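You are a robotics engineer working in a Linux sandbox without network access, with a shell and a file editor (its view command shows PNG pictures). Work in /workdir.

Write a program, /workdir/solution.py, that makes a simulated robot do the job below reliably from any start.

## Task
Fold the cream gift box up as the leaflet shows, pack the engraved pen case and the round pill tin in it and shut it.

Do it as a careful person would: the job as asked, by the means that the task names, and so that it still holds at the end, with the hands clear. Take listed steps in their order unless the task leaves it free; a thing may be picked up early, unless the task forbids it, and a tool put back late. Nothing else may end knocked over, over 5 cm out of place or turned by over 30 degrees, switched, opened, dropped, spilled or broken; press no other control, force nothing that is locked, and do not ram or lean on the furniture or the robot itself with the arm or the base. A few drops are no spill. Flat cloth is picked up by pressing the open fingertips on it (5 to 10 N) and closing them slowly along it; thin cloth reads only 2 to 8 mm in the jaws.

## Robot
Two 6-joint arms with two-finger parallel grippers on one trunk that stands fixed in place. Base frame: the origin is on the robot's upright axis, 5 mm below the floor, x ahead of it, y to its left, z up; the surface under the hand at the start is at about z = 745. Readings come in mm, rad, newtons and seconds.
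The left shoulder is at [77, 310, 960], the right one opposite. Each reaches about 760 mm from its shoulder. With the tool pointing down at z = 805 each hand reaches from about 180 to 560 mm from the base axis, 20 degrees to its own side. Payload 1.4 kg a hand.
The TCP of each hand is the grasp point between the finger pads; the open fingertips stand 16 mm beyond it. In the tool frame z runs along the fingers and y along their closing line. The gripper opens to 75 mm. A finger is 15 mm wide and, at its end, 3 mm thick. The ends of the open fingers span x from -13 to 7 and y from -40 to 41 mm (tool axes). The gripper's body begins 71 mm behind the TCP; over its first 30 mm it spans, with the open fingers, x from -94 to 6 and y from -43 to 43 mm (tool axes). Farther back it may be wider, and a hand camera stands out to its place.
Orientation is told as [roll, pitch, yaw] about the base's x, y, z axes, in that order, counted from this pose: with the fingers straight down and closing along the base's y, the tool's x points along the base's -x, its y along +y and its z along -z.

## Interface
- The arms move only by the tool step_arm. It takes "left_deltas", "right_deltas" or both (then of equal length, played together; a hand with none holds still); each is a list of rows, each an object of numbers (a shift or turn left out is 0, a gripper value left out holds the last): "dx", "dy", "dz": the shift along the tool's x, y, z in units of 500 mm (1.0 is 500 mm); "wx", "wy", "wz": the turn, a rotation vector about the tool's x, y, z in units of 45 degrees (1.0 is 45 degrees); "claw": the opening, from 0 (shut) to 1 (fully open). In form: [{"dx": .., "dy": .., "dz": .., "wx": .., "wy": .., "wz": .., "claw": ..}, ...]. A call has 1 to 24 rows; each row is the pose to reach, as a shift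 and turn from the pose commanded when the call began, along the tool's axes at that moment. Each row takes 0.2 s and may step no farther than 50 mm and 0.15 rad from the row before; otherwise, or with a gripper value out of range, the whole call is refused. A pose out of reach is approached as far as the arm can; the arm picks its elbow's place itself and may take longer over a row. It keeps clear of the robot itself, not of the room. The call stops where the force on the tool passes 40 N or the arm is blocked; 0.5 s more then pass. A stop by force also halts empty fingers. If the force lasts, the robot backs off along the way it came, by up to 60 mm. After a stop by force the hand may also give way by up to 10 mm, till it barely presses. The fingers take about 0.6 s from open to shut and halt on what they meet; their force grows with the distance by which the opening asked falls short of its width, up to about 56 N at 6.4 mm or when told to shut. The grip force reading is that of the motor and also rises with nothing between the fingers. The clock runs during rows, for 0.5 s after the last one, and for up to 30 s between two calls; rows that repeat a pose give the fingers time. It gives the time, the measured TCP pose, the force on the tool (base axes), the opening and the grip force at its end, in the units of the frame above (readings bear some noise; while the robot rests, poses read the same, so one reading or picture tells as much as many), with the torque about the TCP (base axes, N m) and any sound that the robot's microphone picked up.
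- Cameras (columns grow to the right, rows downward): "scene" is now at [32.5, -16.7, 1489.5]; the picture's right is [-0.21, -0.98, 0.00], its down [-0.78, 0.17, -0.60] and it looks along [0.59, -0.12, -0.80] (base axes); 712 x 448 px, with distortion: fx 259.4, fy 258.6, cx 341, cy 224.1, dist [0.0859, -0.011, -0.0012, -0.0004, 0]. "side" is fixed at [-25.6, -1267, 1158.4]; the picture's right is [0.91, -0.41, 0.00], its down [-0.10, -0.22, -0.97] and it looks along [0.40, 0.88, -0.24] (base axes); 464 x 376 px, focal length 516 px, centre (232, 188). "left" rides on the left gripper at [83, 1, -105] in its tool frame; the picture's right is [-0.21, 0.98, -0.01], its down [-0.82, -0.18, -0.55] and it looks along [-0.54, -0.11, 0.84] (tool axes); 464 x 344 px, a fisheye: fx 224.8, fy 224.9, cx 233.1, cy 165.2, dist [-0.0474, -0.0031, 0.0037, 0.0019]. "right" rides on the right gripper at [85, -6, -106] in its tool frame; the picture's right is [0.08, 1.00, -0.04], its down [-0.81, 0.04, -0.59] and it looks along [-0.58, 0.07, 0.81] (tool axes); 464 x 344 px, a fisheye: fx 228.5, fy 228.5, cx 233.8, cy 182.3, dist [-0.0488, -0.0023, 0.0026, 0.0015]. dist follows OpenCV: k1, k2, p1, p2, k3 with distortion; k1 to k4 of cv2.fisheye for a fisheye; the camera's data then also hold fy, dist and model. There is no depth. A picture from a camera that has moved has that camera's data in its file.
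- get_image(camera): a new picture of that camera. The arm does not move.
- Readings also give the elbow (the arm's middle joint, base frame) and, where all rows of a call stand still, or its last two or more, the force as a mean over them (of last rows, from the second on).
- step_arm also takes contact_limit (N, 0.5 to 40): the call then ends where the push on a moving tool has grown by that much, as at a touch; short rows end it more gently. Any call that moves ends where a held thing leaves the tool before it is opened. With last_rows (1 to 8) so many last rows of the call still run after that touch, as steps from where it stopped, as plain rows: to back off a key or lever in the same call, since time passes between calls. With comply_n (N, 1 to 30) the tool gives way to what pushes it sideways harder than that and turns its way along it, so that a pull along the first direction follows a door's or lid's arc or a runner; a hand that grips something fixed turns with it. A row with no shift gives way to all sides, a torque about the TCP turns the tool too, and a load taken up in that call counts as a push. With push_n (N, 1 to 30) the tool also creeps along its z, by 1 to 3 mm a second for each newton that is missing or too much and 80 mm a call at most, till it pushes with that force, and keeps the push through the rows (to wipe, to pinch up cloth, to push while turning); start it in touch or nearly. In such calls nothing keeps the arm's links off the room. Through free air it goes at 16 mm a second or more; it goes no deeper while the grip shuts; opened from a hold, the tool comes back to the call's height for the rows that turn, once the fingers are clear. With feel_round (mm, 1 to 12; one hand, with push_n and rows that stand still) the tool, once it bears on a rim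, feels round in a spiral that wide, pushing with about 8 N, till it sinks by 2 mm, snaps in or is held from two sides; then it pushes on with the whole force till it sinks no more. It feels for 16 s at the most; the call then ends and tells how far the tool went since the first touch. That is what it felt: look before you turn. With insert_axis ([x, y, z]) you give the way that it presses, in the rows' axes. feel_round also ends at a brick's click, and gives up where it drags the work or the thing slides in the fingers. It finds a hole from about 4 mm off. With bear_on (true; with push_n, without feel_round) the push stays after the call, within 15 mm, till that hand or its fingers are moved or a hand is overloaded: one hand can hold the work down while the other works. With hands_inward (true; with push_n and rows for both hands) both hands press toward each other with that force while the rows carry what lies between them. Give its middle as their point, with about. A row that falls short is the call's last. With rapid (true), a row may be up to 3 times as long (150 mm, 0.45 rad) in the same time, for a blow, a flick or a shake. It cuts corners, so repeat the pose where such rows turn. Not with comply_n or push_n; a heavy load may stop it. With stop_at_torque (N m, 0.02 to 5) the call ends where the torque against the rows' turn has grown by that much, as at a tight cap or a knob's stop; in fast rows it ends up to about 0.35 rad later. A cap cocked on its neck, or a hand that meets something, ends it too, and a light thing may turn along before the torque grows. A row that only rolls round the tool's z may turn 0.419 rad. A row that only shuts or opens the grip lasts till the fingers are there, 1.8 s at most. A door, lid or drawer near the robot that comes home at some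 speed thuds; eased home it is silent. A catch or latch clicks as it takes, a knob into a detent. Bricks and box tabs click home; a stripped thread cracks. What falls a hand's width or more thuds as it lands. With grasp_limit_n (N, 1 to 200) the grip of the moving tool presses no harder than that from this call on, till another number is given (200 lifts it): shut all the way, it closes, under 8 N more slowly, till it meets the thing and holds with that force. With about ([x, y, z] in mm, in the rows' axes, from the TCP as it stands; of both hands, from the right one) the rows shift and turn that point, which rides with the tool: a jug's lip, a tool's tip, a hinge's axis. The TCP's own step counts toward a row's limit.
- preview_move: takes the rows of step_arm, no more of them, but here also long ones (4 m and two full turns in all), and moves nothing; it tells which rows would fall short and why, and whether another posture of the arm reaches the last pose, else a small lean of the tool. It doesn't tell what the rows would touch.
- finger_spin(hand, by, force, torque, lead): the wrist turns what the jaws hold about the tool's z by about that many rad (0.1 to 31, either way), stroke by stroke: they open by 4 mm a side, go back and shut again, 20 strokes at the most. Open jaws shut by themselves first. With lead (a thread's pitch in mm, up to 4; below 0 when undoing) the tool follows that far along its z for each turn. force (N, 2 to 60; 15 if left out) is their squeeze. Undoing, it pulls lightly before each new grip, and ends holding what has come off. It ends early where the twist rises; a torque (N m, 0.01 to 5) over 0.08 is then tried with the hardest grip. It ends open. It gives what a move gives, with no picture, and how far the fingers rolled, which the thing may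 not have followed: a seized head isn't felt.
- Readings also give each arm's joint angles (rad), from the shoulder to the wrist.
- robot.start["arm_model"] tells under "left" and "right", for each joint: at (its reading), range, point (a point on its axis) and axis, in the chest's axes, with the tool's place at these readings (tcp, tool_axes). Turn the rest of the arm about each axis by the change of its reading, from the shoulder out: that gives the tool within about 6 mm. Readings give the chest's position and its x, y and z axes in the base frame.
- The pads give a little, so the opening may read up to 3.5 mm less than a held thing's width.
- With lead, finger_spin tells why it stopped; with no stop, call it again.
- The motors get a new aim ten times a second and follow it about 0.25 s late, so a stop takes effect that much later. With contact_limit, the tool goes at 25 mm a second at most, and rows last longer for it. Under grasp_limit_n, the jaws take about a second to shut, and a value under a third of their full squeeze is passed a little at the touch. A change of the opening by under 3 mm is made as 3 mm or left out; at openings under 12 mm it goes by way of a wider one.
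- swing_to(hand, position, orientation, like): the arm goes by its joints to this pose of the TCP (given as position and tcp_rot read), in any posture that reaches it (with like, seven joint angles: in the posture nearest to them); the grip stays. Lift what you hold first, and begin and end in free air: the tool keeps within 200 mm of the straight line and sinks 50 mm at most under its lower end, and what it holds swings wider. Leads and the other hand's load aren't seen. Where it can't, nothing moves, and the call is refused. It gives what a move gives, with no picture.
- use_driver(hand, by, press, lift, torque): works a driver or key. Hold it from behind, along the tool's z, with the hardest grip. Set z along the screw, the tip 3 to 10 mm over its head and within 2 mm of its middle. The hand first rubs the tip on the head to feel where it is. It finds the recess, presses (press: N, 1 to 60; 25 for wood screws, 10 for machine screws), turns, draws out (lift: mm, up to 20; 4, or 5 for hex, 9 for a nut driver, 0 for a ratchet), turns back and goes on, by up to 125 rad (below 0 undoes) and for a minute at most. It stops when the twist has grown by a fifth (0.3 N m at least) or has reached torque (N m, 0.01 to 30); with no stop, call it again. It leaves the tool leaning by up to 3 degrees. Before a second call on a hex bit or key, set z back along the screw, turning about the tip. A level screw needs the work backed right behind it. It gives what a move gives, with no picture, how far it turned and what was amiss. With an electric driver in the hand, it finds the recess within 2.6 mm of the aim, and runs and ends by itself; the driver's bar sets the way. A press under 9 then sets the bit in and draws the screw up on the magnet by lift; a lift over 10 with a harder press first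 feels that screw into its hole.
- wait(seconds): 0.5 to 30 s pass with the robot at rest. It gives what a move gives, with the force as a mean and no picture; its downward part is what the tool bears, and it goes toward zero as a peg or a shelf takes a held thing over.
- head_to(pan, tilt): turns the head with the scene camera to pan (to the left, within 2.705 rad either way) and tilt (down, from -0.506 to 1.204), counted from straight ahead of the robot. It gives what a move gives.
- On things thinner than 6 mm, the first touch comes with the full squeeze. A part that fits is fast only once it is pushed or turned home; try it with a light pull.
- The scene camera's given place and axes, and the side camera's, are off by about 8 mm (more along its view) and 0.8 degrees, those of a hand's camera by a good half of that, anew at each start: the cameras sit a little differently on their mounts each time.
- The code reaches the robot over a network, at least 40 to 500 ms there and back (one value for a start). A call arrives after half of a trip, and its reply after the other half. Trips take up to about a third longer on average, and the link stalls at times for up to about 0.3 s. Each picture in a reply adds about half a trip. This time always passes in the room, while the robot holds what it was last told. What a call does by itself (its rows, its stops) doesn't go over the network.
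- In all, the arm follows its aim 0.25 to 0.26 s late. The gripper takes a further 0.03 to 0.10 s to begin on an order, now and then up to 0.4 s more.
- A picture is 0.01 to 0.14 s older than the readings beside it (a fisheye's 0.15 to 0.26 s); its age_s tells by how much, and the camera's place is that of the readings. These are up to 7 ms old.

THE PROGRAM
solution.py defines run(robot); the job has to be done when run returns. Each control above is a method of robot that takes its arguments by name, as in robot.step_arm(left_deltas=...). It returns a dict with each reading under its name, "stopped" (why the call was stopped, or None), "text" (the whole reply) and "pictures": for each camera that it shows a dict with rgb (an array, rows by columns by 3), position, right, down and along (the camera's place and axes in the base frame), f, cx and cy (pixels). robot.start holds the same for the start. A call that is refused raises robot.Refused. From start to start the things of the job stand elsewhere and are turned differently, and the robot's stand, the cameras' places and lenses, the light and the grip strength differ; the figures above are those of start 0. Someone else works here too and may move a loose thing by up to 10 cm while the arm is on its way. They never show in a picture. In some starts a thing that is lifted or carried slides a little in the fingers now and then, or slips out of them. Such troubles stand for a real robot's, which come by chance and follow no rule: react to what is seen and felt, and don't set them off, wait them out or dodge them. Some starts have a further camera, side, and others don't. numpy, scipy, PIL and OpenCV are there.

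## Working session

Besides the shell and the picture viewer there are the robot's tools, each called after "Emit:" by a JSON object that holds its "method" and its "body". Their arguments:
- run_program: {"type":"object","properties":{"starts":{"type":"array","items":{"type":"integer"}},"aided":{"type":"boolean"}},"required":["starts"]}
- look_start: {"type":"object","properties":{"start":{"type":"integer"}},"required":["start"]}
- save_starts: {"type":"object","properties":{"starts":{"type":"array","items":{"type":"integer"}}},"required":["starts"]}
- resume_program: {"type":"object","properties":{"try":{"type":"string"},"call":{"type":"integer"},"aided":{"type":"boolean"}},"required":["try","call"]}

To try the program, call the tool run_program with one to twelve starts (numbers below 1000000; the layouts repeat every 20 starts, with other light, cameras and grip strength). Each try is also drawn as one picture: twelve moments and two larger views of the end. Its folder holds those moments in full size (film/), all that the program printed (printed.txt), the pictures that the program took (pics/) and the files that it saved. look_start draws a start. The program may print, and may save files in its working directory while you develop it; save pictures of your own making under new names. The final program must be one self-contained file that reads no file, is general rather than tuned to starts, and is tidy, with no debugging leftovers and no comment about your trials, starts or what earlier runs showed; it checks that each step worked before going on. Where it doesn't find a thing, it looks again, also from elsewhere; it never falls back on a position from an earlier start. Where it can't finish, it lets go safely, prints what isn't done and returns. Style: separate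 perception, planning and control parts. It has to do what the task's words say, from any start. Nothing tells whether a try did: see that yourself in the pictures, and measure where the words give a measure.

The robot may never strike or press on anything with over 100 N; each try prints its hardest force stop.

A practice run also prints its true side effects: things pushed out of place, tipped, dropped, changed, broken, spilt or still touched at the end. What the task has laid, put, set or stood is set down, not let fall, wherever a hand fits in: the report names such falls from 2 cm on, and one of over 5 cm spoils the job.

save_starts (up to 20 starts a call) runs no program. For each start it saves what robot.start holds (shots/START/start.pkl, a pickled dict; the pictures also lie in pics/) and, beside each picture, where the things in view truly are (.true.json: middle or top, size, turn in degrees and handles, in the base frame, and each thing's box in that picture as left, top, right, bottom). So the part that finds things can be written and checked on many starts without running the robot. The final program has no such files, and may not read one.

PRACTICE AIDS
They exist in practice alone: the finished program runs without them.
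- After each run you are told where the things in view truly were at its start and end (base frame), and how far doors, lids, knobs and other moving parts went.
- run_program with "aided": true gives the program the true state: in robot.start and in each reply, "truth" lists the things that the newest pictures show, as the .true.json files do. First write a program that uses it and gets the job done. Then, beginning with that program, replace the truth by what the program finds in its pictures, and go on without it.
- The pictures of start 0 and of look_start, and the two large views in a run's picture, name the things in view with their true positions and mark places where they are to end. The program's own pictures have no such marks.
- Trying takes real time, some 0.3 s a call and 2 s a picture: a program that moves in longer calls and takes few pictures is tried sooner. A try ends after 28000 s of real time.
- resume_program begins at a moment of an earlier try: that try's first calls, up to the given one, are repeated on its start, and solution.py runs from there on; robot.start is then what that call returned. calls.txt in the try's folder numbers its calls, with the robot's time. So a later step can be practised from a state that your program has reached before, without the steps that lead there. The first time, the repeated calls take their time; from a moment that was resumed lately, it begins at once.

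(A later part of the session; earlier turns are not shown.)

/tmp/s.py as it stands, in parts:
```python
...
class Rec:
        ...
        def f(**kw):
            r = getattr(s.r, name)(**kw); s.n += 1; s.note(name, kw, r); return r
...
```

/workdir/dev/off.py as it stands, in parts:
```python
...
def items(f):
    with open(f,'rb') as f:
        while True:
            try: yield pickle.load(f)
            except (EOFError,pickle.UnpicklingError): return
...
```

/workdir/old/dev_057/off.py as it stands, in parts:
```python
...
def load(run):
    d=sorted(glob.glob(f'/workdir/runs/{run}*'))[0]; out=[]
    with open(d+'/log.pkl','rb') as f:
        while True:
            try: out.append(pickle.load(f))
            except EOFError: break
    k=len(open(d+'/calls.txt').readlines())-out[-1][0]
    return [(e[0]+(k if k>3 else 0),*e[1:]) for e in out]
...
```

Emit:
{"method": "run_program", "body": {"starts": [21006,22104,23214,24318,25402,26507,27609,28717,29819,30900]}}

```text
start 21006: the program ran to its end; ended at 1512 s after 648 calls; force stops 0; side effects: none; picture: runs/085_start21006/film.png
truly, at the start (base frame, mm): cream gift box middle [422.0, -38.0, 739.0], turned 157.0 degrees; engraved pen case middle [460.0, -385.0, 748.0], turned -101.0 degrees; cream gift box inside top [422.0, -39.0, 741.0], turned 157.0 degrees; round pill tin middle [635.0, 330.0, 748.0], turned -44.0 degrees; cream gift box right lid wing middle [245.0, -186.0, 739.0], turned to 0.0 degrees (shut 90.0, open 0.0); cream gift box right back ear middle [276.0, -87.0, 739.0], turned to 0.0 degrees (shut 90.0, open 0.0); cream gift box lid middle [341.0, -224.0, 739.0], turned to -0.0 degrees (shut 90.0, open 0.0); cream gift box back wall middle [381.0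, -133.0, 739.0], turned to -0.0 degrees (shut 90.0, open 0.0); cream gift box lid flap middle [304.0, -311.0, 739.0], turned to 0.0 degrees (shut 90.0, open 0.0); cream gift box right side middle [317.0, 8.0, 739.0], turned to 0.0 degrees (shut 90.0, open 0.0); cream gift box left lid wing middle [436.0, -269.0, 739.0], turned to 0.0 degrees (shut 90.0, open 0.0); cream gift box left back ear middle [486.0, -178.0, 739.0], turned to 0.0 degrees (shut 90.0, open 0.0); cream gift box left side middle [527.0, -83.0, 739.0], turned to 0.0 degrees (shut 90.0, open 0.0); cream gift box right front ear middle [358.0, 103.0, 739.0], turned to -0.0 degrees (shut 90.0, open 0.0); cream gift box front wall middle [464.0, 58.0, 739.0], turned to -0.0 degrees (shut 90.0, open 0.0); cream gift box wall top middle [475.0, 84.0, 739.0], turned to -0.0 degrees (shut 90.0, open 0.0)
truly, at the end (base frame, mm): cream gift box middle [371.0, 84.0, 739.0], turned -171.0 degrees; engraved pen case middle [369.0, 47.0, 751.0], turned -170.0 degrees; cream gift box inside top [371.0, 83.0, 741.0], turned -171.0 degrees; round pill tin middle [366.0, 111.0, 751.0], turned -126.0 degrees; cream gift box wall top middle [360.0, 160.0, 789.0], turned to 80.6 degrees (shut 90.0, open 0.0); cream gift box left front ear middle [421.0, 169.0, 764.0], turned to 89.6 degrees (shut 90.0, open 0.0); cream gift box front wall middle [359.0, 163.0, 764.0], turned to 89.5 degrees (shut 90.0, open 0.0); cream gift box inner wall middle [360.0, 156.0, 765.0], turned to 98.5 degrees (shut 90.0, open 0.0); cream gift box lid flap middle [361.0, 152.0, 762.0], turned to 87.5 degrees (shut 90.0, open 0.0)
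truly, parts that move: cream gift box right lid wing turns from 90 (shut) to 0 (open) degrees: 0 at the start, 0 to 170.3 on the way, 97.7 at the end; cream gift box right back ear turns from 90 (shut) to 0 (open) degrees: 0 at the start, -30.3 to 156.5 on the way, 89.6 at the end; cream gift box lid turns from 90 (shut) to 0 (open) degrees: -0 at the start, -2.2 to 92.7 on the way, 92.7 at the end; cream gift box back wall turns from 90 (shut) to 0 (open) degrees: -0 at the start, -1.1 to 90.5 on the way, 89.7 at the end; cream gift box lid flap turns from 90 (shut) to 0 (open) degrees: 0 at the start, 0 to 109.7 on the way, 87.5 at the end; cream gift box right side turns from 90 (shut) to 0 (open) degrees: 0 at the start, 0 to 147.2 on the way, 89.5 at the end; cream gift box left lid wing turns from 90 (shut) to 0 (open) degrees: 0 at the start, 0 to 172 on the way, 98.2 at the end; cream gift box left back ear turns from 90 (shut) to 0 (open) degrees: 0 at the start, -9.7 to 156 on the way, 89.6 at the end
The box is folded, packed and shut.

start 22104: the program ran to its end; ended at 1968 s after 764 calls; force stops 0; side effects: none; picture: runs/085_start22104/film.png
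truly, at the start (base frame, mm): cream gift box middle [389.0, -77.0, 739.0], turned -175.0 degrees; engraved pen case middle [273.0, -472.0, 747.0], turned -135.0 degrees; cream gift box inside top [389.0, -79.0, 740.0], turned -175.0 degrees; round pill tin middle [594.0, 244.0, 747.0], turned 17.0 degrees; cream gift box back wall middle [399.0, -196.0, 739.0], turned to -0.0 degrees (shut 90.0, open 0.0); cream gift box lid middle [409.0, -309.0, 739.0], turned to 0.0 degrees (shut 90.0, open 0.0); cream gift box right lid wing middle [290.0, -323.0, 739.0], turned to 0.0 degrees (shut 90.0, open 0.0); cream gift box right back ear middle [269.0, -206.0, 739.0], turned to 0.0 degrees (shut 90.0, open 0.0); cream gift box lid flap middle [418.0, -418.0, 739.0], turned to 0.0 degrees (shut 90.0, open 0.0); cream gift box left lid wing middle [528.0, -303.0, 739.0], turned to 0.0 degrees (shut 90.0, open 0.0); cream gift box left back ear middle [529.0, -184.0, 739.0], turned to 0.0 degrees (shut 90.0, open 0.0); cream gift box right side middle [259.0, -89.0, 739.0], turned to 0.0 degrees (shut 90.0, open 0.0); cream gift box left side middle [519.0, -66.0, 739.0], turned to 0.0 degrees (shut 90.0, open 0.0); cream gift box front wall middle [379.0, 41.0, 739.0], turned to -0.0 degrees (shut 90.0, open 0.0); cream gift box right front ear middle [249.0, 31.0, 739.0], turned to -0.0 degrees (shut 90.0, open 0.0); cream gift box wall top middle [376.0, 71.0, 739.0], turned to -0.0 degrees (shut 90.0, open 0.0)
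truly, at the end (base frame, mm): cream gift box middle [363.0, 84.0, 739.0], turned -179.0 degrees; engraved pen case middle [353.0, 44.0, 750.0], turned -179.0 degrees; cream gift box inside top [364.0, 83.0, 740.0], turned -179.0 degrees; round pill tin middle [359.0, 121.0, 750.0], turned -12.0 degrees; cream gift box wall top middle [362.0, 174.0, 792.0], turned to 81.1 degrees (shut 90.0, open 0.0); cream gift box front wall middle [362.0, 177.0, 765.0], turned to 89.5 degrees (shut 90.0, open 0.0); cream gift box left front ear middle [434.0, 175.0, 765.0], turned to 89.6 degrees (shut 90.0, open 0.0); cream gift box inner wall middle [362.0, 170.0, 766.0], turned to 98.1 degrees (shut 90.0, open 0.0); cream gift box lid flap middle [362.0, 166.0, 763.0], turned to 86.1 degrees (shut 90.0, open 0.0)
truly, parts that move: cream gift box back wall turns from 90 (shut) to 0 (open) degrees: -0 at the start, -0.7 to 90.5 on the way, 88.3 at the end; cream gift box lid turns from 90 (shut) to 0 (open) degrees: 0 at the start, -2.3 to 93.8 on the way, 93.8 at the end; cream gift box right lid wing turns from 90 (shut) to 0 (open) degrees: 0 at the start, 0 to 171.9 on the way, 98.8 at the end; cream gift box right back ear turns from 90 (shut) to 0 (open) degrees: 0 at the start, -16.1 to 156.8 on the way, 89.6 at the end; cream gift box lid flap turns from 90 (shut) to 0 (open) degrees: 0 at the start, 0 to 112.8 on the way, 86.1 at the end; cream gift box left lid wing turns from 90 (shut) to 0 (open) degrees: 0 at the start, 0 to 169.8 on the way, 97.8 at the end; cream gift box left back ear turns from 90 (shut) to 0 (open) degrees: 0 at the start, -14.9 to 157 on the way, 89.5 at the end; cream gift box right side turns from 90 (shut) to 0 (open) degrees: 0 at the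 start, 0 to 143.7 on the way, 89.6 at the end
The box is folded, packed and shut.

start 23214: the program ran to its end; ended at 1671 s after 747 calls; force stops 0; side effects: none; picture: runs/085_start23214/film.png
truly, at the start (base frame, mm): cream gift box middle [332.0, -74.0, 740.0], turned 173.0 degrees; engraved pen case middle [255.0, -479.0, 749.0], turned 144.0 degrees; cream gift box inside top [332.0, -76.0, 742.0], turned 173.0 degrees; round pill tin middle [364.0, 266.0, 749.0], turned -85.0 degrees; cream gift box right front ear middle [222.0, 64.0, 740.0], turned to -0.0 degrees (shut 90.0, open 0.0); cream gift box front wall middle [347.0, 44.0, 740.0], turned to -0.0 degrees (shut 90.0, open 0.0); cream gift box wall top middle [351.0, 71.0, 740.0], turned to -0.0 degrees (shut 90.0, open 0.0); cream gift box inner wall middle [354.0, 97.0, 740.0], turned to 0.0 degrees (shut 90.0, open 0.0); cream gift box right side middle [206.0, -58.0, 740.0], turned to 0.0 degrees (shut 90.0, open 0.0); cream gift box lid middle [302.0, -305.0, 740.0], turned to 0.0 degrees (shut 90.0, open 0.0); cream gift box back wall middle [317.0, -192.0, 740.0], turned to -0.0 degrees (shut 90.0, open 0.0); cream gift box right lid wing middle [186.0, -293.0, 740.0], turned to 0.0 degrees (shut 90.0, open 0.0); cream gift box right back ear middle [191.0, -175.0, 740.0], turned to 0.0 degrees (shut 90.0, open 0.0); cream gift box left lid wing middle [418.0, -323.0, 740.0], turned to 0.0 degrees (shut 90.0, open 0.0); cream gift box left front ear middle [474.0, 31.0, 740.0], turned to -0.0 degrees (shut 90.0, open 0.0); cream gift box left back ear middle [443.0, -208.0, 740.0], turned to 0.0 degrees (shut 90.0, open 0.0)
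truly, at the end (base frame, mm): cream gift box middle [432.0, 22.0, 740.0], turned 173.0 degrees; engraved pen case middle [422.0, -21.0, 752.0], turned 173.0 degrees; cream gift box inside top [432.0, 21.0, 742.0], turned 173.0 degrees; round pill tin middle [434.0, 53.0, 752.0], turned -93.0 degrees; cream gift box leaflet middle [633.0, -218.0, 872.0], turned -95.0 degrees
truly, parts that move: cream gift box right front ear turns from 90 (shut) to 0 (open) degrees: -0 at the start, -27.6 to 156.7 on the way, 89.6 at the end; cream gift box front wall turns from 90 (shut) to 0 (open) degrees: -0 at the start, -0.3 to 90.8 on the way, 89.5 at the end; cream gift box wall top turns from 90 (shut) to 0 (open) degrees: -0 at the start, -0.2 to 107 on the way, 80.4 at the end; cream gift box inner wall turns from 90 (shut) to 0 (open) degrees: 0 at the start, 0 to 109.2 on the way, 98.7 at the end; cream gift box right side turns from 90 (shut) to 0 (open) degrees: 0 at the start, 0 to 146 on the way, 89.5 at the end; cream gift box lid turns from 90 (shut) to 0 (open) degrees: 0 at the start, -2.3 to 94.4 on the way, 94.4 at the end; cream gift box back wall turns from 90 (shut) to 0 (open) degrees: -0 at the start, -3 to 90.5 on the way, 87.7 at the end; cream gift box right lid wing turns from 90 (shut) to 0 (open) degrees: 0 at the start, 0 to 167.2 on the way, 95 at the end
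The box is folded, packed and shut.

start 24318: the program ran to its end; ended at 1742 s after 701 calls; force stops 0; side effects: none; picture: runs/085_start24318/film.png
truly, at the start (base frame, mm): cream gift box middle [354.0, 124.0, 748.0], turned 169.0 degrees; engraved pen case middle [241.0, -335.0, 757.0], turned 54.0 degrees; cream gift box inside top [354.0, 123.0, 750.0], turned 169.0 degrees; round pill tin middle [372.0, 451.0, 757.0], turned 94.0 degrees; cream gift box lid flap middle [296.0, -177.0, 748.0], turned to 0.0 degrees (shut 90.0, open 0.0); cream gift box right front ear middle [250.0, 254.0, 748.0], turned to -0.0 degrees (shut 90.0, open 0.0); cream gift box inner wall middle [386.0, 288.0, 748.0], turned to -0.0 degrees (shut 90.0, open 0.0); cream gift box lid middle [315.0, -82.0, 748.0], turned to 0.0 degrees (shut 90.0, open 0.0); cream gift box wall top middle [381.0, 259.0, 748.0], turned to -0.0 degrees (shut 90.0, open 0.0); cream gift box left lid wing middle [429.0, -107.0, 748.0], turned to 0.0 degrees (shut 90.0, open 0.0); cream gift box front wall middle [375.0, 230.0, 748.0], turned to -0.0 degrees (shut 90.0, open 0.0); cream gift box right lid wing middle [199.0, -63.0, 748.0], turned to 0.0 degrees (shut 90.0, open 0.0); cream gift box right side middle [230.0, 148.0, 748.0], turned to 0.0 degrees (shut 90.0, open 0.0)
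truly, at the end (base frame, mm): cream gift box middle [379.0, 84.0, 748.0], turned -175.0 degrees; engraved pen case middle [380.0, 47.0, 760.0], turned 4.0 degrees; cream gift box inside top [379.0, 82.0, 750.0], turned -175.0 degrees; round pill tin middle [375.0, 113.0, 760.0], turned 68.0 degrees; cream gift box wall top middle [373.0, 161.0, 802.0], turned to 81.1 degrees (shut 90.0, open 0.0); cream gift box front wall middle [373.0, 165.0, 775.0], turned to 89.5 degrees (shut 90.0, open 0.0); cream gift box inner wall middle [373.0, 158.0, 776.0], turned to 98.0 degrees (shut 90.0, open 0.0); cream gift box lid flap middle [374.0, 153.0, 773.0], turned to 86.0 degrees (shut 90.0, open 0.0); cream gift box right front ear middle [303.0, 156.0, 775.0], turned to 89.6 degrees (shut 90.0, open 0.0)
truly, parts that move: cream gift box lid flap turns from 90 (shut) to 0 (open) degrees: 0 at the start, 0 to 112.8 on the way, 86 at the end; cream gift box right front ear turns from 90 (shut) to 0 (open) degrees: -0 at the start, -15.3 to 156.2 on the way, 89.6 at the end; cream gift box inner wall turns from 90 (shut) to 0 (open) degrees: -0 at the start, -0 to 108.8 on the way, 98 at the end; cream gift box lid turns from 90 (shut) to 0 (open) degrees: 0 at the start, -1.9 to 93.9 on the way, 93.9 at the end; cream gift box wall top turns from 90 (shut) to 0 (open) degrees: -0 at the start, -0.9 to 101.2 on the way, 81.1 at the end; cream gift box left lid wing turns from 90 (shut) to 0 (open) degrees: 0 at the start, 0 to 170.4 on the way, 96.6 at the end; cream gift box front wall turns from 90 (shut) to 0 (open) degrees: -0 at the start, -0.7 to 90.7 on the way, 89.5 at the end; cream gift box right lid wing turns from 90 (shut) to 0 (open) degrees: 0 at the start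, 0 to 169.3 on the way, 97.1 at the end
The box is folded, packed and shut.

start 25402: the program ran to its end; ended at 1681 s after 671 calls; force stops 0; side effects: none; picture: runs/085_start25402/film.png
truly, at the start (base frame, mm): cream gift box middle [381.0, 112.0, 740.0], turned -168.0 degrees; engraved pen case middle [459.0, -290.0, 749.0], turned 173.0 degrees; cream gift box inside top [381.0, 110.0, 742.0], turned -168.0 degrees; round pill tin middle [393.0, 386.0, 748.0], turned 4.0 degrees; cream gift box right lid wing middle [313.0, -114.0, 740.0], turned to 0.0 degrees (shut 90.0, open 0.0); cream gift box right back ear middle [283.0, -15.0, 740.0], turned to 0.0 degrees (shut 90.0, open 0.0); cream gift box lid middle [422.0, -89.0, 740.0], turned to 0.0 degrees (shut 90.0, open 0.0); cream gift box back wall middle [402.0, 9.0, 740.0], turned to -0.0 degrees (shut 90.0, open 0.0); cream gift box lid flap middle [441.0, -182.0, 740.0], turned to 0.0 degrees (shut 90.0, open 0.0); cream gift box right side middle [262.0, 88.0, 740.0], turned to 0.0 degrees (shut 90.0, open 0.0); cream gift box left lid wing middle [532.0, -70.0, 740.0], turned to 0.0 degrees (shut 90.0, open 0.0); cream gift box left back ear middle [521.0, 34.0, 740.0], turned to 0.0 degrees (shut 90.0, open 0.0); cream gift box inner wall middle [349.0, 267.0, 740.0], turned to 0.0 degrees (shut 90.0, open 0.0); cream gift box left side middle [500.0, 136.0, 740.0], turned to 0.0 degrees (shut 90.0, open 0.0); cream gift box right front ear middle [240.0, 193.0, 740.0], turned to -0.0 degrees (shut 90.0, open 0.0); cream gift box wall top middle [354.0, 241.0, 740.0], turned to -0.0 degrees (shut 90.0, open 0.0)
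truly, at the end (base frame, mm): cream gift box middle [395.0, 114.0, 740.0], turned -175.0 degrees; engraved pen case middle [394.0, 77.0, 752.0], turned -174.0 degrees; cream gift box inside top [395.0, 112.0, 742.0], turned -175.0 degrees; round pill tin middle [391.0, 145.0, 751.0], turned 9.0 degrees; cream gift box wall top middle [388.0, 192.0, 787.0], turned to 80.7 degrees (shut 90.0, open 0.0); cream gift box front wall middle [388.0, 195.0, 764.0], turned to 89.5 degrees (shut 90.0, open 0.0); cream gift box inner wall middle [388.0, 188.0, 765.0], turned to 98.3 degrees (shut 90.0, open 0.0); cream gift box left front ear middle [457.0, 198.0, 764.0], turned to 89.6 degrees (shut 90.0, open 0.0); cream gift box lid flap middle [389.0, 184.0, 761.0], turned to 84.8 degrees (shut 90.0, open 0.0); cream gift box right front ear middle [320.0, 186.0, 764.0], turned to 89.6 degrees (shut 90.0, open 0.0)
truly, parts that move: cream gift box right lid wing turns from 90 (shut) to 0 (open) degrees: 0 at the start, 0 to 172 on the way, 96 at the end; cream gift box right back ear turns from 90 (shut) to 0 (open) degrees: 0 at the start, -21.9 to 156.5 on the way, 89.9 at the end; cream gift box lid turns from 90 (shut) to 0 (open) degrees: 0 at the start, -2.6 to 94.9 on the way, 94.9 at the end; cream gift box back wall turns from 90 (shut) to 0 (open) degrees: -0 at the start, -0.8 to 90.5 on the way, 87.5 at the end; cream gift box lid flap turns from 90 (shut) to 0 (open) degrees: 0 at the start, 0 to 108.3 on the way, 84.8 at the end; cream gift box right side turns from 90 (shut) to 0 (open) degrees: 0 at the start, 0 to 144 on the way, 89.6 at the end; cream gift box left lid wing turns from 90 (shut) to 0 (open) degrees: 0 at the start, 0 to 160.9 on the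 way, 91.2 at the end; cream gift box left back ear turns from 90 (shut) to 0 (open) degrees: 0 at the start, -9.3 to 156.4 on the way, 90 at the end
The box is folded, packed and shut.

start 26507: the program ran to its end; ended at 1634 s after 720 calls; force stops 0; side effects: none; picture: runs/085_start26507/film.png
truly, at the start (base frame, mm): cream gift box middle [360.0, 168.0, 750.0], turned 171.0 degrees; engraved pen case middle [490.0, -247.0, 759.0], turned 24.0 degrees; cream gift box inside top [360.0, 166.0, 752.0], turned 171.0 degrees; round pill tin middle [209.0, 352.0, 759.0], turned 171.0 degrees; cream gift box right front ear middle [262.0, 291.0, 750.0], turned to -0.0 degrees (shut 90.0, open 0.0); cream gift box right side middle [245.0, 186.0, 750.0], turned to 0.0 degrees (shut 90.0, open 0.0); cream gift box front wall middle [378.0, 275.0, 750.0], turned to -0.0 degrees (shut 90.0, open 0.0); cream gift box wall top middle [383.0, 305.0, 750.0], turned to -0.0 degrees (shut 90.0, open 0.0); cream gift box inner wall middle [387.0, 334.0, 750.0], turned to -0.0 degrees (shut 90.0, open 0.0); cream gift box lid flap middle [310.0, -139.0, 750.0], turned to 0.0 degrees (shut 90.0, open 0.0); cream gift box right back ear middle [228.0, 80.0, 750.0], turned to 0.0 degrees (shut 90.0, open 0.0); cream gift box left front ear middle [493.0, 253.0, 750.0], turned to -0.0 degrees (shut 90.0, open 0.0); cream gift box back wall middle [343.0, 60.0, 750.0], turned to -0.0 degrees (shut 90.0, open 0.0); cream gift box left side middle [476.0, 149.0, 750.0], turned to 0.0 degrees (shut 90.0, open 0.0); cream gift box left back ear middle [458.0, 43.0, 750.0], turned to 0.0 degrees (shut 90.0, open 0.0); cream gift box right lid wing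 middle [220.0, -28.0, 750.0], turned to 0.0 degrees (shut 90.0, open 0.0)
truly, at the end (base frame, mm): cream gift box middle [371.0, 129.0, 750.0], turned -170.0 degrees; engraved pen case middle [376.0, 91.0, 762.0], turned 10.0 degrees; cream gift box inside top [371.0, 127.0, 752.0], turned -170.0 degrees; round pill tin middle [368.0, 152.0, 762.0], turned -168.0 degrees; cream gift box wall top middle [357.0, 206.0, 805.0], turned to 80.8 degrees (shut 90.0, open 0.0); cream gift box left front ear middle [418.0, 217.0, 778.0], turned to 89.6 degrees (shut 90.0, open 0.0); cream gift box front wall middle [356.0, 209.0, 778.0], turned to 89.6 degrees (shut 90.0, open 0.0); cream gift box inner wall middle [358.0, 202.0, 779.0], turned to 98.3 degrees (shut 90.0, open 0.0); cream gift box lid flap middle [358.0, 198.0, 775.0], turned to 85.9 degrees (shut 90.0, open 0.0); cream gift box right front ear middle [296.0, 195.0, 778.0], turned to 89.6 degrees (shut 90.0, open 0.0); cream gift box lid middle [372.0, 123.0, 801.0], turned to 94.0 degrees (shut 90.0, open 0.0); cream gift box left side middle [459.0, 145.0, 778.0], turned to 89.6 degrees (shut 90.0, open 0.0); cream gift box left lid wing middle [453.0, 140.0, 780.0], turned to 96.6 degrees (shut 90.0, open 0.0)
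truly, parts that move: cream gift box right front ear turns from 90 (shut) to 0 (open) degrees: -0 at the start, -17.2 to 156.9 on the way, 89.6 at the end; cream gift box right side turns from 90 (shut) to 0 (open) degrees: 0 at the start, 0 to 144 on the way, 89.6 at the end; cream gift box front wall turns from 90 (shut) to 0 (open) degrees: -0 at the start, -2.4 to 90.7 on the way, 89.6 at the end; cream gift box wall top turns from 90 (shut) to 0 (open) degrees: -0 at the start, -0.4 to 102 on the way, 80.8 at the end; cream gift box inner wall turns from 90 (shut) to 0 (open) degrees: -0 at the start, -0 to 110.7 on the way, 98.3 at the end; cream gift box lid flap turns from 90 (shut) to 0 (open) degrees: 0 at the start, 0 to 114.5 on the way, 85.9 at the end; cream gift box right back ear turns from 90 (shut) to 0 (open) degrees: 0 at the start, -21.1 to 157.1 on the way, 90.1 at the end; cream gift box left front ear turns from 90 (shut) to 0 (open) degrees: -0 at the start, -13.9 to 157.1 on the way, 89.6 at the end
The box is folded, packed and shut.

start 27609: the program ran to its end; ended at 1931 s after 763 calls; force stops 0; side effects: none; picture: runs/085_start27609/film.png
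truly, at the start (base frame, mm): cream gift box middle [342.0, 102.0, 733.0], turned 169.0 degrees; engraved pen case middle [246.0, -369.0, 741.0], turned 124.0 degrees; cream gift box inside top [341.0, 100.0, 734.0], turned 169.0 degrees; round pill tin middle [495.0, 483.0, 741.0], turned 54.0 degrees; cream gift box lid flap middle [282.0, -216.0, 733.0], turned to 0.0 degrees (shut 90.0, open 0.0); cream gift box left lid wing middle [404.0, -137.0, 733.0], turned to 0.0 degrees (shut 90.0, open 0.0); cream gift box lid middle [301.0, -114.0, 733.0], turned to 0.0 degrees (shut 90.0, open 0.0); cream gift box right front ear middle [248.0, 232.0, 733.0], turned to -0.0 degrees (shut 90.0, open 0.0); cream gift box inner wall middle [374.0, 271.0, 733.0], turned to -0.0 degrees (shut 90.0, open 0.0); cream gift box wall top middle [368.0, 242.0, 733.0], turned to -0.0 degrees (shut 90.0, open 0.0); cream gift box right lid wing middle [196.0, -98.0, 733.0], turned to 0.0 degrees (shut 90.0, open 0.0); cream gift box front wall middle [363.0, 213.0, 733.0], turned to -0.0 degrees (shut 90.0, open 0.0)
truly, at the end (base frame, mm): cream gift box middle [379.0, 141.0, 733.0], turned -172.0 degrees; engraved pen case middle [387.0, 102.0, 744.0], turned -172.0 degrees; cream gift box inside top [380.0, 139.0, 734.0], turned -172.0 degrees; round pill tin middle [375.0, 170.0, 744.0], turned 31.0 degrees; cream gift box wall top middle [368.0, 223.0, 786.0], turned to 80.5 degrees (shut 90.0, open 0.0); cream gift box left front ear middle [430.0, 231.0, 759.0], turned to 89.6 degrees (shut 90.0, open 0.0); cream gift box front wall middle [368.0, 226.0, 759.0], turned to 89.5 degrees (shut 90.0, open 0.0); cream gift box inner wall middle [369.0, 219.0, 761.0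], turned to 98.7 degrees (shut 90.0, open 0.0); cream gift box lid flap middle [369.0, 215.0, 757.0], turned to 86.2 degrees (shut 90.0, open 0.0); cream gift box right front ear middle [307.0, 215.0, 759.0], turned to 89.6 degrees (shut 90.0, open 0.0); cream gift box lid middle [380.0, 135.0, 782.0], turned to 93.7 degrees (shut 90.0, open 0.0)
truly, parts that move: cream gift box lid flap turns from 90 (shut) to 0 (open) degrees: 0 at the start, 0 to 115.7 on the way, 86.2 at the end; cream gift box left lid wing turns from 90 (shut) to 0 (open) degrees: 0 at the start, 0 to 172 on the way, 102.9 at the end; cream gift box lid turns from 90 (shut) to 0 (open) degrees: 0 at the start, -2.5 to 93.7 on the way, 93.7 at the end; cream gift box right front ear turns from 90 (shut) to 0 (open) degrees: -0 at the start, -23.6 to 156.8 on the way, 89.6 at the end; cream gift box inner wall turns from 90 (shut) to 0 (open) degrees: -0 at the start, -0 to 108.3 on the way, 98.7 at the end; cream gift box wall top turns from 90 (shut) to 0 (open) degrees: -0 at the start, -0.2 to 100.9 on the way, 80.5 at the end; cream gift box right lid wing turns from 90 (shut) to 0 (open) degrees: 0 at the start, 0 to 168.5 on the way, 97.4 at the end; cream gift box front wall turns from 90 (shut) to 0 (open) degrees: -0 at the start, -0.4 to 90.6 on the way, 89.5 at the end
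The box is folded, packed and shut.

start 28717: the program ran to its end; ended at 1668 s after 739 calls; force stops 0; side effects: none; picture: runs/085_start28717/film.png
truly, at the start (base frame, mm): cream gift box middle [424.0, 104.0, 737.0], turned 24.0 degrees; engraved pen case middle [435.0, -277.0, 746.0], turned -1.0 degrees; cream gift box inside top [423.0, 106.0, 739.0], turned 24.0 degrees; round pill tin middle [569.0, 345.0, 746.0], turned -81.0 degrees; cream gift box left front ear middle [351.0, -51.0, 737.0], turned to -0.0 degrees (shut 90.0, open 0.0); cream gift box left side middle [305.0, 51.0, 737.0], turned to 0.0 degrees (shut 90.0, open 0.0); cream gift box lid flap middle [294.0, 394.0, 737.0], turned to 0.0 degrees (shut 90.0, open 0.0); cream gift box front wall middle [469.0, 3.0, 737.0], turned to -0.0 degrees (shut 90.0, open 0.0); cream gift box wall top middle [481.0, -24.0, 737.0], turned to -0.0 degrees (shut 90.0, open 0.0); cream gift box left back ear middle [261.0, 152.0, 737.0], turned to 0.0 degrees (shut 90.0, open 0.0); cream gift box inner wall middle [493.0, -51.0, 737.0], turned to -0.0 degrees (shut 90.0, open 0.0); cream gift box lid middle [336.0, 302.0, 737.0], turned to -0.0 degrees (shut 90.0, open 0.0); cream gift box left lid wing middle [225.0, 256.0, 737.0], turned to 0.0 degrees (shut 90.0, open 0.0); cream gift box right lid wing middle [443.0, 354.0, 737.0], turned to 0.0 degrees (shut 90.0, open 0.0); cream gift box back wall middle [379.0, 205.0, 737.0], turned to -0.0 degrees (shut 90.0, open 0.0); cream gift box right front ear middle [588.0, 55.0, 737.0], turned to -0.0 degrees (shut 90.0, open 0.0)
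truly, at the end (base frame, mm): cream gift box middle [398.0, -49.0, 737.0], turned -5.0 degrees; engraved pen case middle [399.0, -13.0, 749.0], turned -5.0 degrees; cream gift box inside top [398.0, -48.0, 739.0], turned -5.0 degrees; round pill tin middle [393.0, -70.0, 749.0], turned -145.0 degrees; cream gift box wall top middle [392.0, -130.0, 791.0], turned to 81.1 degrees (shut 90.0, open 0.0)
truly, parts that move: cream gift box left front ear turns from 90 (shut) to 0 (open) degrees: -0 at the start, -27.4 to 156.7 on the way, 89.6 at the end; cream gift box left side turns from 90 (shut) to 0 (open) degrees: 0 at the start, 0 to 146 on the way, 89.7 at the end; cream gift box lid flap turns from 90 (shut) to 0 (open) degrees: 0 at the start, 0 to 109.6 on the way, 85.2 at the end; cream gift box front wall turns from 90 (shut) to 0 (open) degrees: -0 at the start, -0.4 to 90.8 on the way, 89.5 at the end; cream gift box wall top turns from 90 (shut) to 0 (open) degrees: -0 at the start, -0.2 to 113.1 on the way, 81.1 at the end; cream gift box left back ear turns from 90 (shut) to 0 (open) degrees: 0 at the start, -27.3 to 157.2 on the way, 89.8 at the end; cream gift box inner wall turns from 90 (shut) to 0 (open) degrees: -0 at the start, -0 to 110 on the way, 98 at the end; cream gift box lid turns from 90 (shut) to 0 (open) degrees: -0 at the start, -1.9 to 94.6 on the way, 94.6 at the end
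The box is folded, packed and shut.

start 29819: the program ran to its end; ended at 1978 s after 808 calls; force stops 0; side effects: none; picture: runs/085_start29819/film.png
truly, at the start (base frame, mm): cream gift box middle [307.0, -66.0, 751.0], turned 171.0 degrees; engraved pen case middle [408.0, -514.0, 760.0], turned -177.0 degrees; cream gift box inside top [307.0, -67.0, 753.0], turned 171.0 degrees; round pill tin middle [299.0, 316.0, 759.0], turned 135.0 degrees; cream gift box front wall middle [323.0, 43.0, 751.0], turned to -0.0 degrees (shut 90.0, open 0.0); cream gift box wall top middle [328.0, 72.0, 751.0], turned to -0.0 degrees (shut 90.0, open 0.0); cream gift box right front ear middle [201.0, 61.0, 751.0], turned to -0.0 degrees (shut 90.0, open 0.0); cream gift box inner wall middle [332.0, 101.0, 751.0], turned to -0.0 degrees (shut 90.0, open 0.0); cream gift box back wall middle [290.0, -174.0, 751.0], turned to -0.0 degrees (shut 90.0, open 0.0); cream gift box lid middle [275.0, -277.0, 751.0], turned to 0.0 degrees (shut 90.0, open 0.0); cream gift box right side middle [184.0, -47.0, 751.0], turned to 0.0 degrees (shut 90.0, open 0.0); cream gift box right back ear middle [168.0, -155.0, 751.0], turned to 0.0 degrees (shut 90.0, open 0.0); cream gift box left back ear middle [413.0, -192.0, 751.0], turned to 0.0 degrees (shut 90.0, open 0.0); cream gift box right lid wing middle [162.0, -264.0, 751.0], turned to 0.0 degrees (shut 90.0, open 0.0); cream gift box left lid wing middle [386.0, -298.0, 751.0], turned to 0.0 degrees (shut 90.0, open 0.0); cream gift box left front ear middle [445.0, 24.0, 751.0], turned to -0.0 degrees (shut 90.0, open 0.0)
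truly, at the end (base frame, mm): cream gift box middle [377.0, 137.0, 751.0], turned -173.0 degrees; engraved pen case middle [378.0, 100.0, 763.0], turned -172.0 degrees; cream gift box inside top [377.0, 136.0, 753.0], turned -173.0 degrees; cream gift box wall top middle [367.0, 217.0, 804.0], turned to 80.6 degrees (shut 90.0, open 0.0); cream gift box leaflet middle [600.0, -234.0, 882.0], turned -92.0 degrees; cream gift box left front ear middle [434.0, 225.0, 777.0], turned to 89.6 degrees (shut 90.0, open 0.0); cream gift box front wall middle [366.0, 220.0, 777.0], turned to 89.5 degrees (shut 90.0, open 0.0); cream gift box inner wall middle [367.0, 213.0, 779.0], turned to 98.5 degrees (shut 90.0, open 0.0); cream gift box lid flap middle [368.0, 209.0, 775.0], turned to 86.2 degrees (shut 90.0, open 0.0); cream gift box lid middle [378.0, 131.0, 800.0], turned to 93.8 degrees (shut 90.0, open 0.0); cream gift box left lid wing middle [466.0, 145.0, 780.0], turned to 98.9 degrees (shut 90.0, open 0.0); cream gift box left side middle [474.0, 150.0, 777.0], turned to 89.6 degrees (shut 90.0, open 0.0)
truly, parts that move: cream gift box front wall turns from 90 (shut) to 0 (open) degrees: -0 at the start, -0.9 to 91 on the way, 89.5 at the end; cream gift box wall top turns from 90 (shut) to 0 (open) degrees: -0 at the start, -0.1 to 107.7 on the way, 80.6 at the end; cream gift box right front ear turns from 90 (shut) to 0 (open) degrees: -0 at the start, -12.8 to 157.1 on the way, 89.6 at the end; cream gift box inner wall turns from 90 (shut) to 0 (open) degrees: -0 at the start, -0 to 98.7 on the way, 98.5 at the end; cream gift box back wall turns from 90 (shut) to 0 (open) degrees: -0 at the start, -1.2 to 90.5 on the way, 88.5 at the end; cream gift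 box lid turns from 90 (shut) to 0 (open) degrees: 0 at the start, -2.1 to 93.8 on the way, 93.8 at the end; cream gift box right side turns from 90 (shut) to 0 (open) degrees: 0 at the start, 0 to 142.3 on the way, 89.6 at the end; cream gift box right back ear turns from 90 (shut) to 0 (open) degrees: 0 at the start, -17.3 to 156.2 on the way, 89.7 at the end
The box is folded, packed and shut.

start 30900: the program ran to its end; ended at 1716 s after 722 calls; force stops 0; side effects: none; picture: runs/085_start30900/film.png
truly, at the start (base frame, mm): cream gift box middle [425.0, 37.0, 747.0], turned 162.0 degrees; engraved pen case middle [437.0, -503.0, 755.0], turned -163.0 degrees; cream gift box inside top [424.0, 35.0, 748.0], turned 162.0 degrees; round pill tin middle [598.0, 295.0, 755.0], turned -169.0 degrees; cream gift box lid flap middle [317.0, -300.0, 747.0], turned to 0.0 degrees (shut 90.0, open 0.0); cream gift box right front ear middle [339.0, 193.0, 747.0], turned to -0.0 degrees (shut 90.0, open 0.0); cream gift box inner wall middle [481.0, 212.0, 747.0], turned to -0.0 degrees (shut 90.0, open 0.0); cream gift box wall top middle [472.0, 183.0, 747.0], turned to -0.0 degrees (shut 90.0, open 0.0); cream gift box left lid wing middle [464.0, -232.0, 747.0], turned to 0.0 degrees (shut 90.0, open 0.0); cream gift box lid middle [351.0, -193.0, 747.0], turned to 0.0 degrees (shut 90.0, open 0.0); cream gift box front wall middle [463.0, 154.0, 747.0], turned to -0.0 degrees (shut 90.0, open 0.0); cream gift box right side middle [301.0, 76.0, 747.0], turned to 0.0 degrees (shut 90.0, open 0.0); cream gift box right lid wing middle [236.0, -159.0, 747.0], turned to 0.0 degrees (shut 90.0, open 0.0)
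truly, at the end (base frame, mm): cream gift box middle [400.0, 90.0, 747.0], turned 178.0 degrees; engraved pen case middle [390.0, 45.0, 758.0], turned 177.0 degrees; cream gift box inside top [400.0, 88.0, 748.0], turned 178.0 degrees; round pill tin middle [398.0, 121.0, 758.0], turned 159.0 degrees; cream gift box wall top middle [404.0, 182.0, 803.0], turned to 80.4 degrees (shut 90.0, open 0.0); cream gift box front wall middle [404.0, 185.0, 775.0], turned to 89.6 degrees (shut 90.0, open 0.0); cream gift box inner wall middle [404.0, 178.0, 776.0], turned to 98.7 degrees (shut 90.0, open 0.0); cream gift box right front ear middle [333.0, 185.0, 775.0], turned to 89.6 degrees (shut 90.0, open 0.0); cream gift box lid flap middle [404.0, 174.0, 772.0], turned to 86.0 degrees (shut 90.0, open 0.0)
truly, parts that move: cream gift box lid flap turns from 90 (shut) to 0 (open) degrees: 0 at the start, 0 to 106.3 on the way, 86 at the end; cream gift box right front ear turns from 90 (shut) to 0 (open) degrees: -0 at the start, -28.5 to 157 on the way, 89.6 at the end; cream gift box inner wall turns from 90 (shut) to 0 (open) degrees: -0 at the start, -0 to 110.1 on the way, 98.7 at the end; cream gift box wall top turns from 90 (shut) to 0 (open) degrees: -0 at the start, -0.5 to 101.2 on the way, 80.4 at the end; cream gift box left lid wing turns from 90 (shut) to 0 (open) degrees: 0 at the start, 0 to 172 on the way, 97.6 at the end; cream gift box lid turns from 90 (shut) to 0 (open) degrees: 0 at the start, -2.2 to 93.8 on the way, 93.8 at the end; cream gift box front wall turns from 90 (shut) to 0 (open) degrees: -0 at the start, -0.6 to 90.5 on the way, 89.6 at the end; cream gift box right side turns from 90 (shut) to 0 (open) degrees: 0 at the start,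 0 to 147 on the way, 89.5 at the end
The box is folded, packed and shut.
```

```bash
cd /workdir/runs && ls 085_start29819 085_start29819/pics | tail -22 | tr '\n' ' '; cat > /tmp/ends.py <<'E'
import glob,json,sys,numpy as np,cv2
ends={21006:(371,84,739),22104:(363,84,739),23214:(432,22,740),24318:(379,84,748),25402:(395,114,740),26507:(371,129,750),27609:(379,141,733),28717:(398,-49,737),29819:(377,137,751),30900:(400,90,747)}
def crop(f,p,label,half=62,S=2.4):
    im=cv2.imread(f); js=sorted(glob.glob(f.rsplit('/',1)[0]+'/*_scene.json'))[-1]; c=json.load(open(js))
    d=np.array(p)+[0,0,25]-np.array(c['position']); z=d@c['along']
    u,v=c['cx']+c['f']*(d@c['right'])/z, c['cy']+c['f']*(d@c['down'])/z
    o=cv2.resize(cv2.getRectSubPix(im,(2*half,2*half),(float(u),float(v))),None,fx=S,fy=S,interpolation=cv2.INTER_CUBIC)
    cv2.putText(o,label,(4,16),0,0.55,(0,255,255),1); return o
ims=[crop(sorted(glob.glob(f'085_start{s}/pics/*_scene.png'))[-1],p,str(s)) for s,p in ends.items()]
L=sorted(glob.glob('085_start29819/pics/*_scene.png'))
ims+=[crop(L[-4],ends[29819],'29819 before shutting'),crop(L[-6],ends[29819],'29819 earlier')]
cv2.imwrite('/tmp/a.png',np.vstack([np.hstack(ims[i:i+4]) for i in (0,4,8)]))
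E
python /tmp/ends.py
```

```text
794_scene.json 794_scene.png 797_left.json 797_left.png 808_scene.json 808_scene.png 809_scene.json 809_scene.png 810_scene.json 810_scene.png 811_scene.json 811_scene.png 813_scene.json 813_scene.png 840_scene.json 840_scene.png 843_left.json 843_left.png 848_right.json 848_right.png 851_scene.json 851_scene.png 
```

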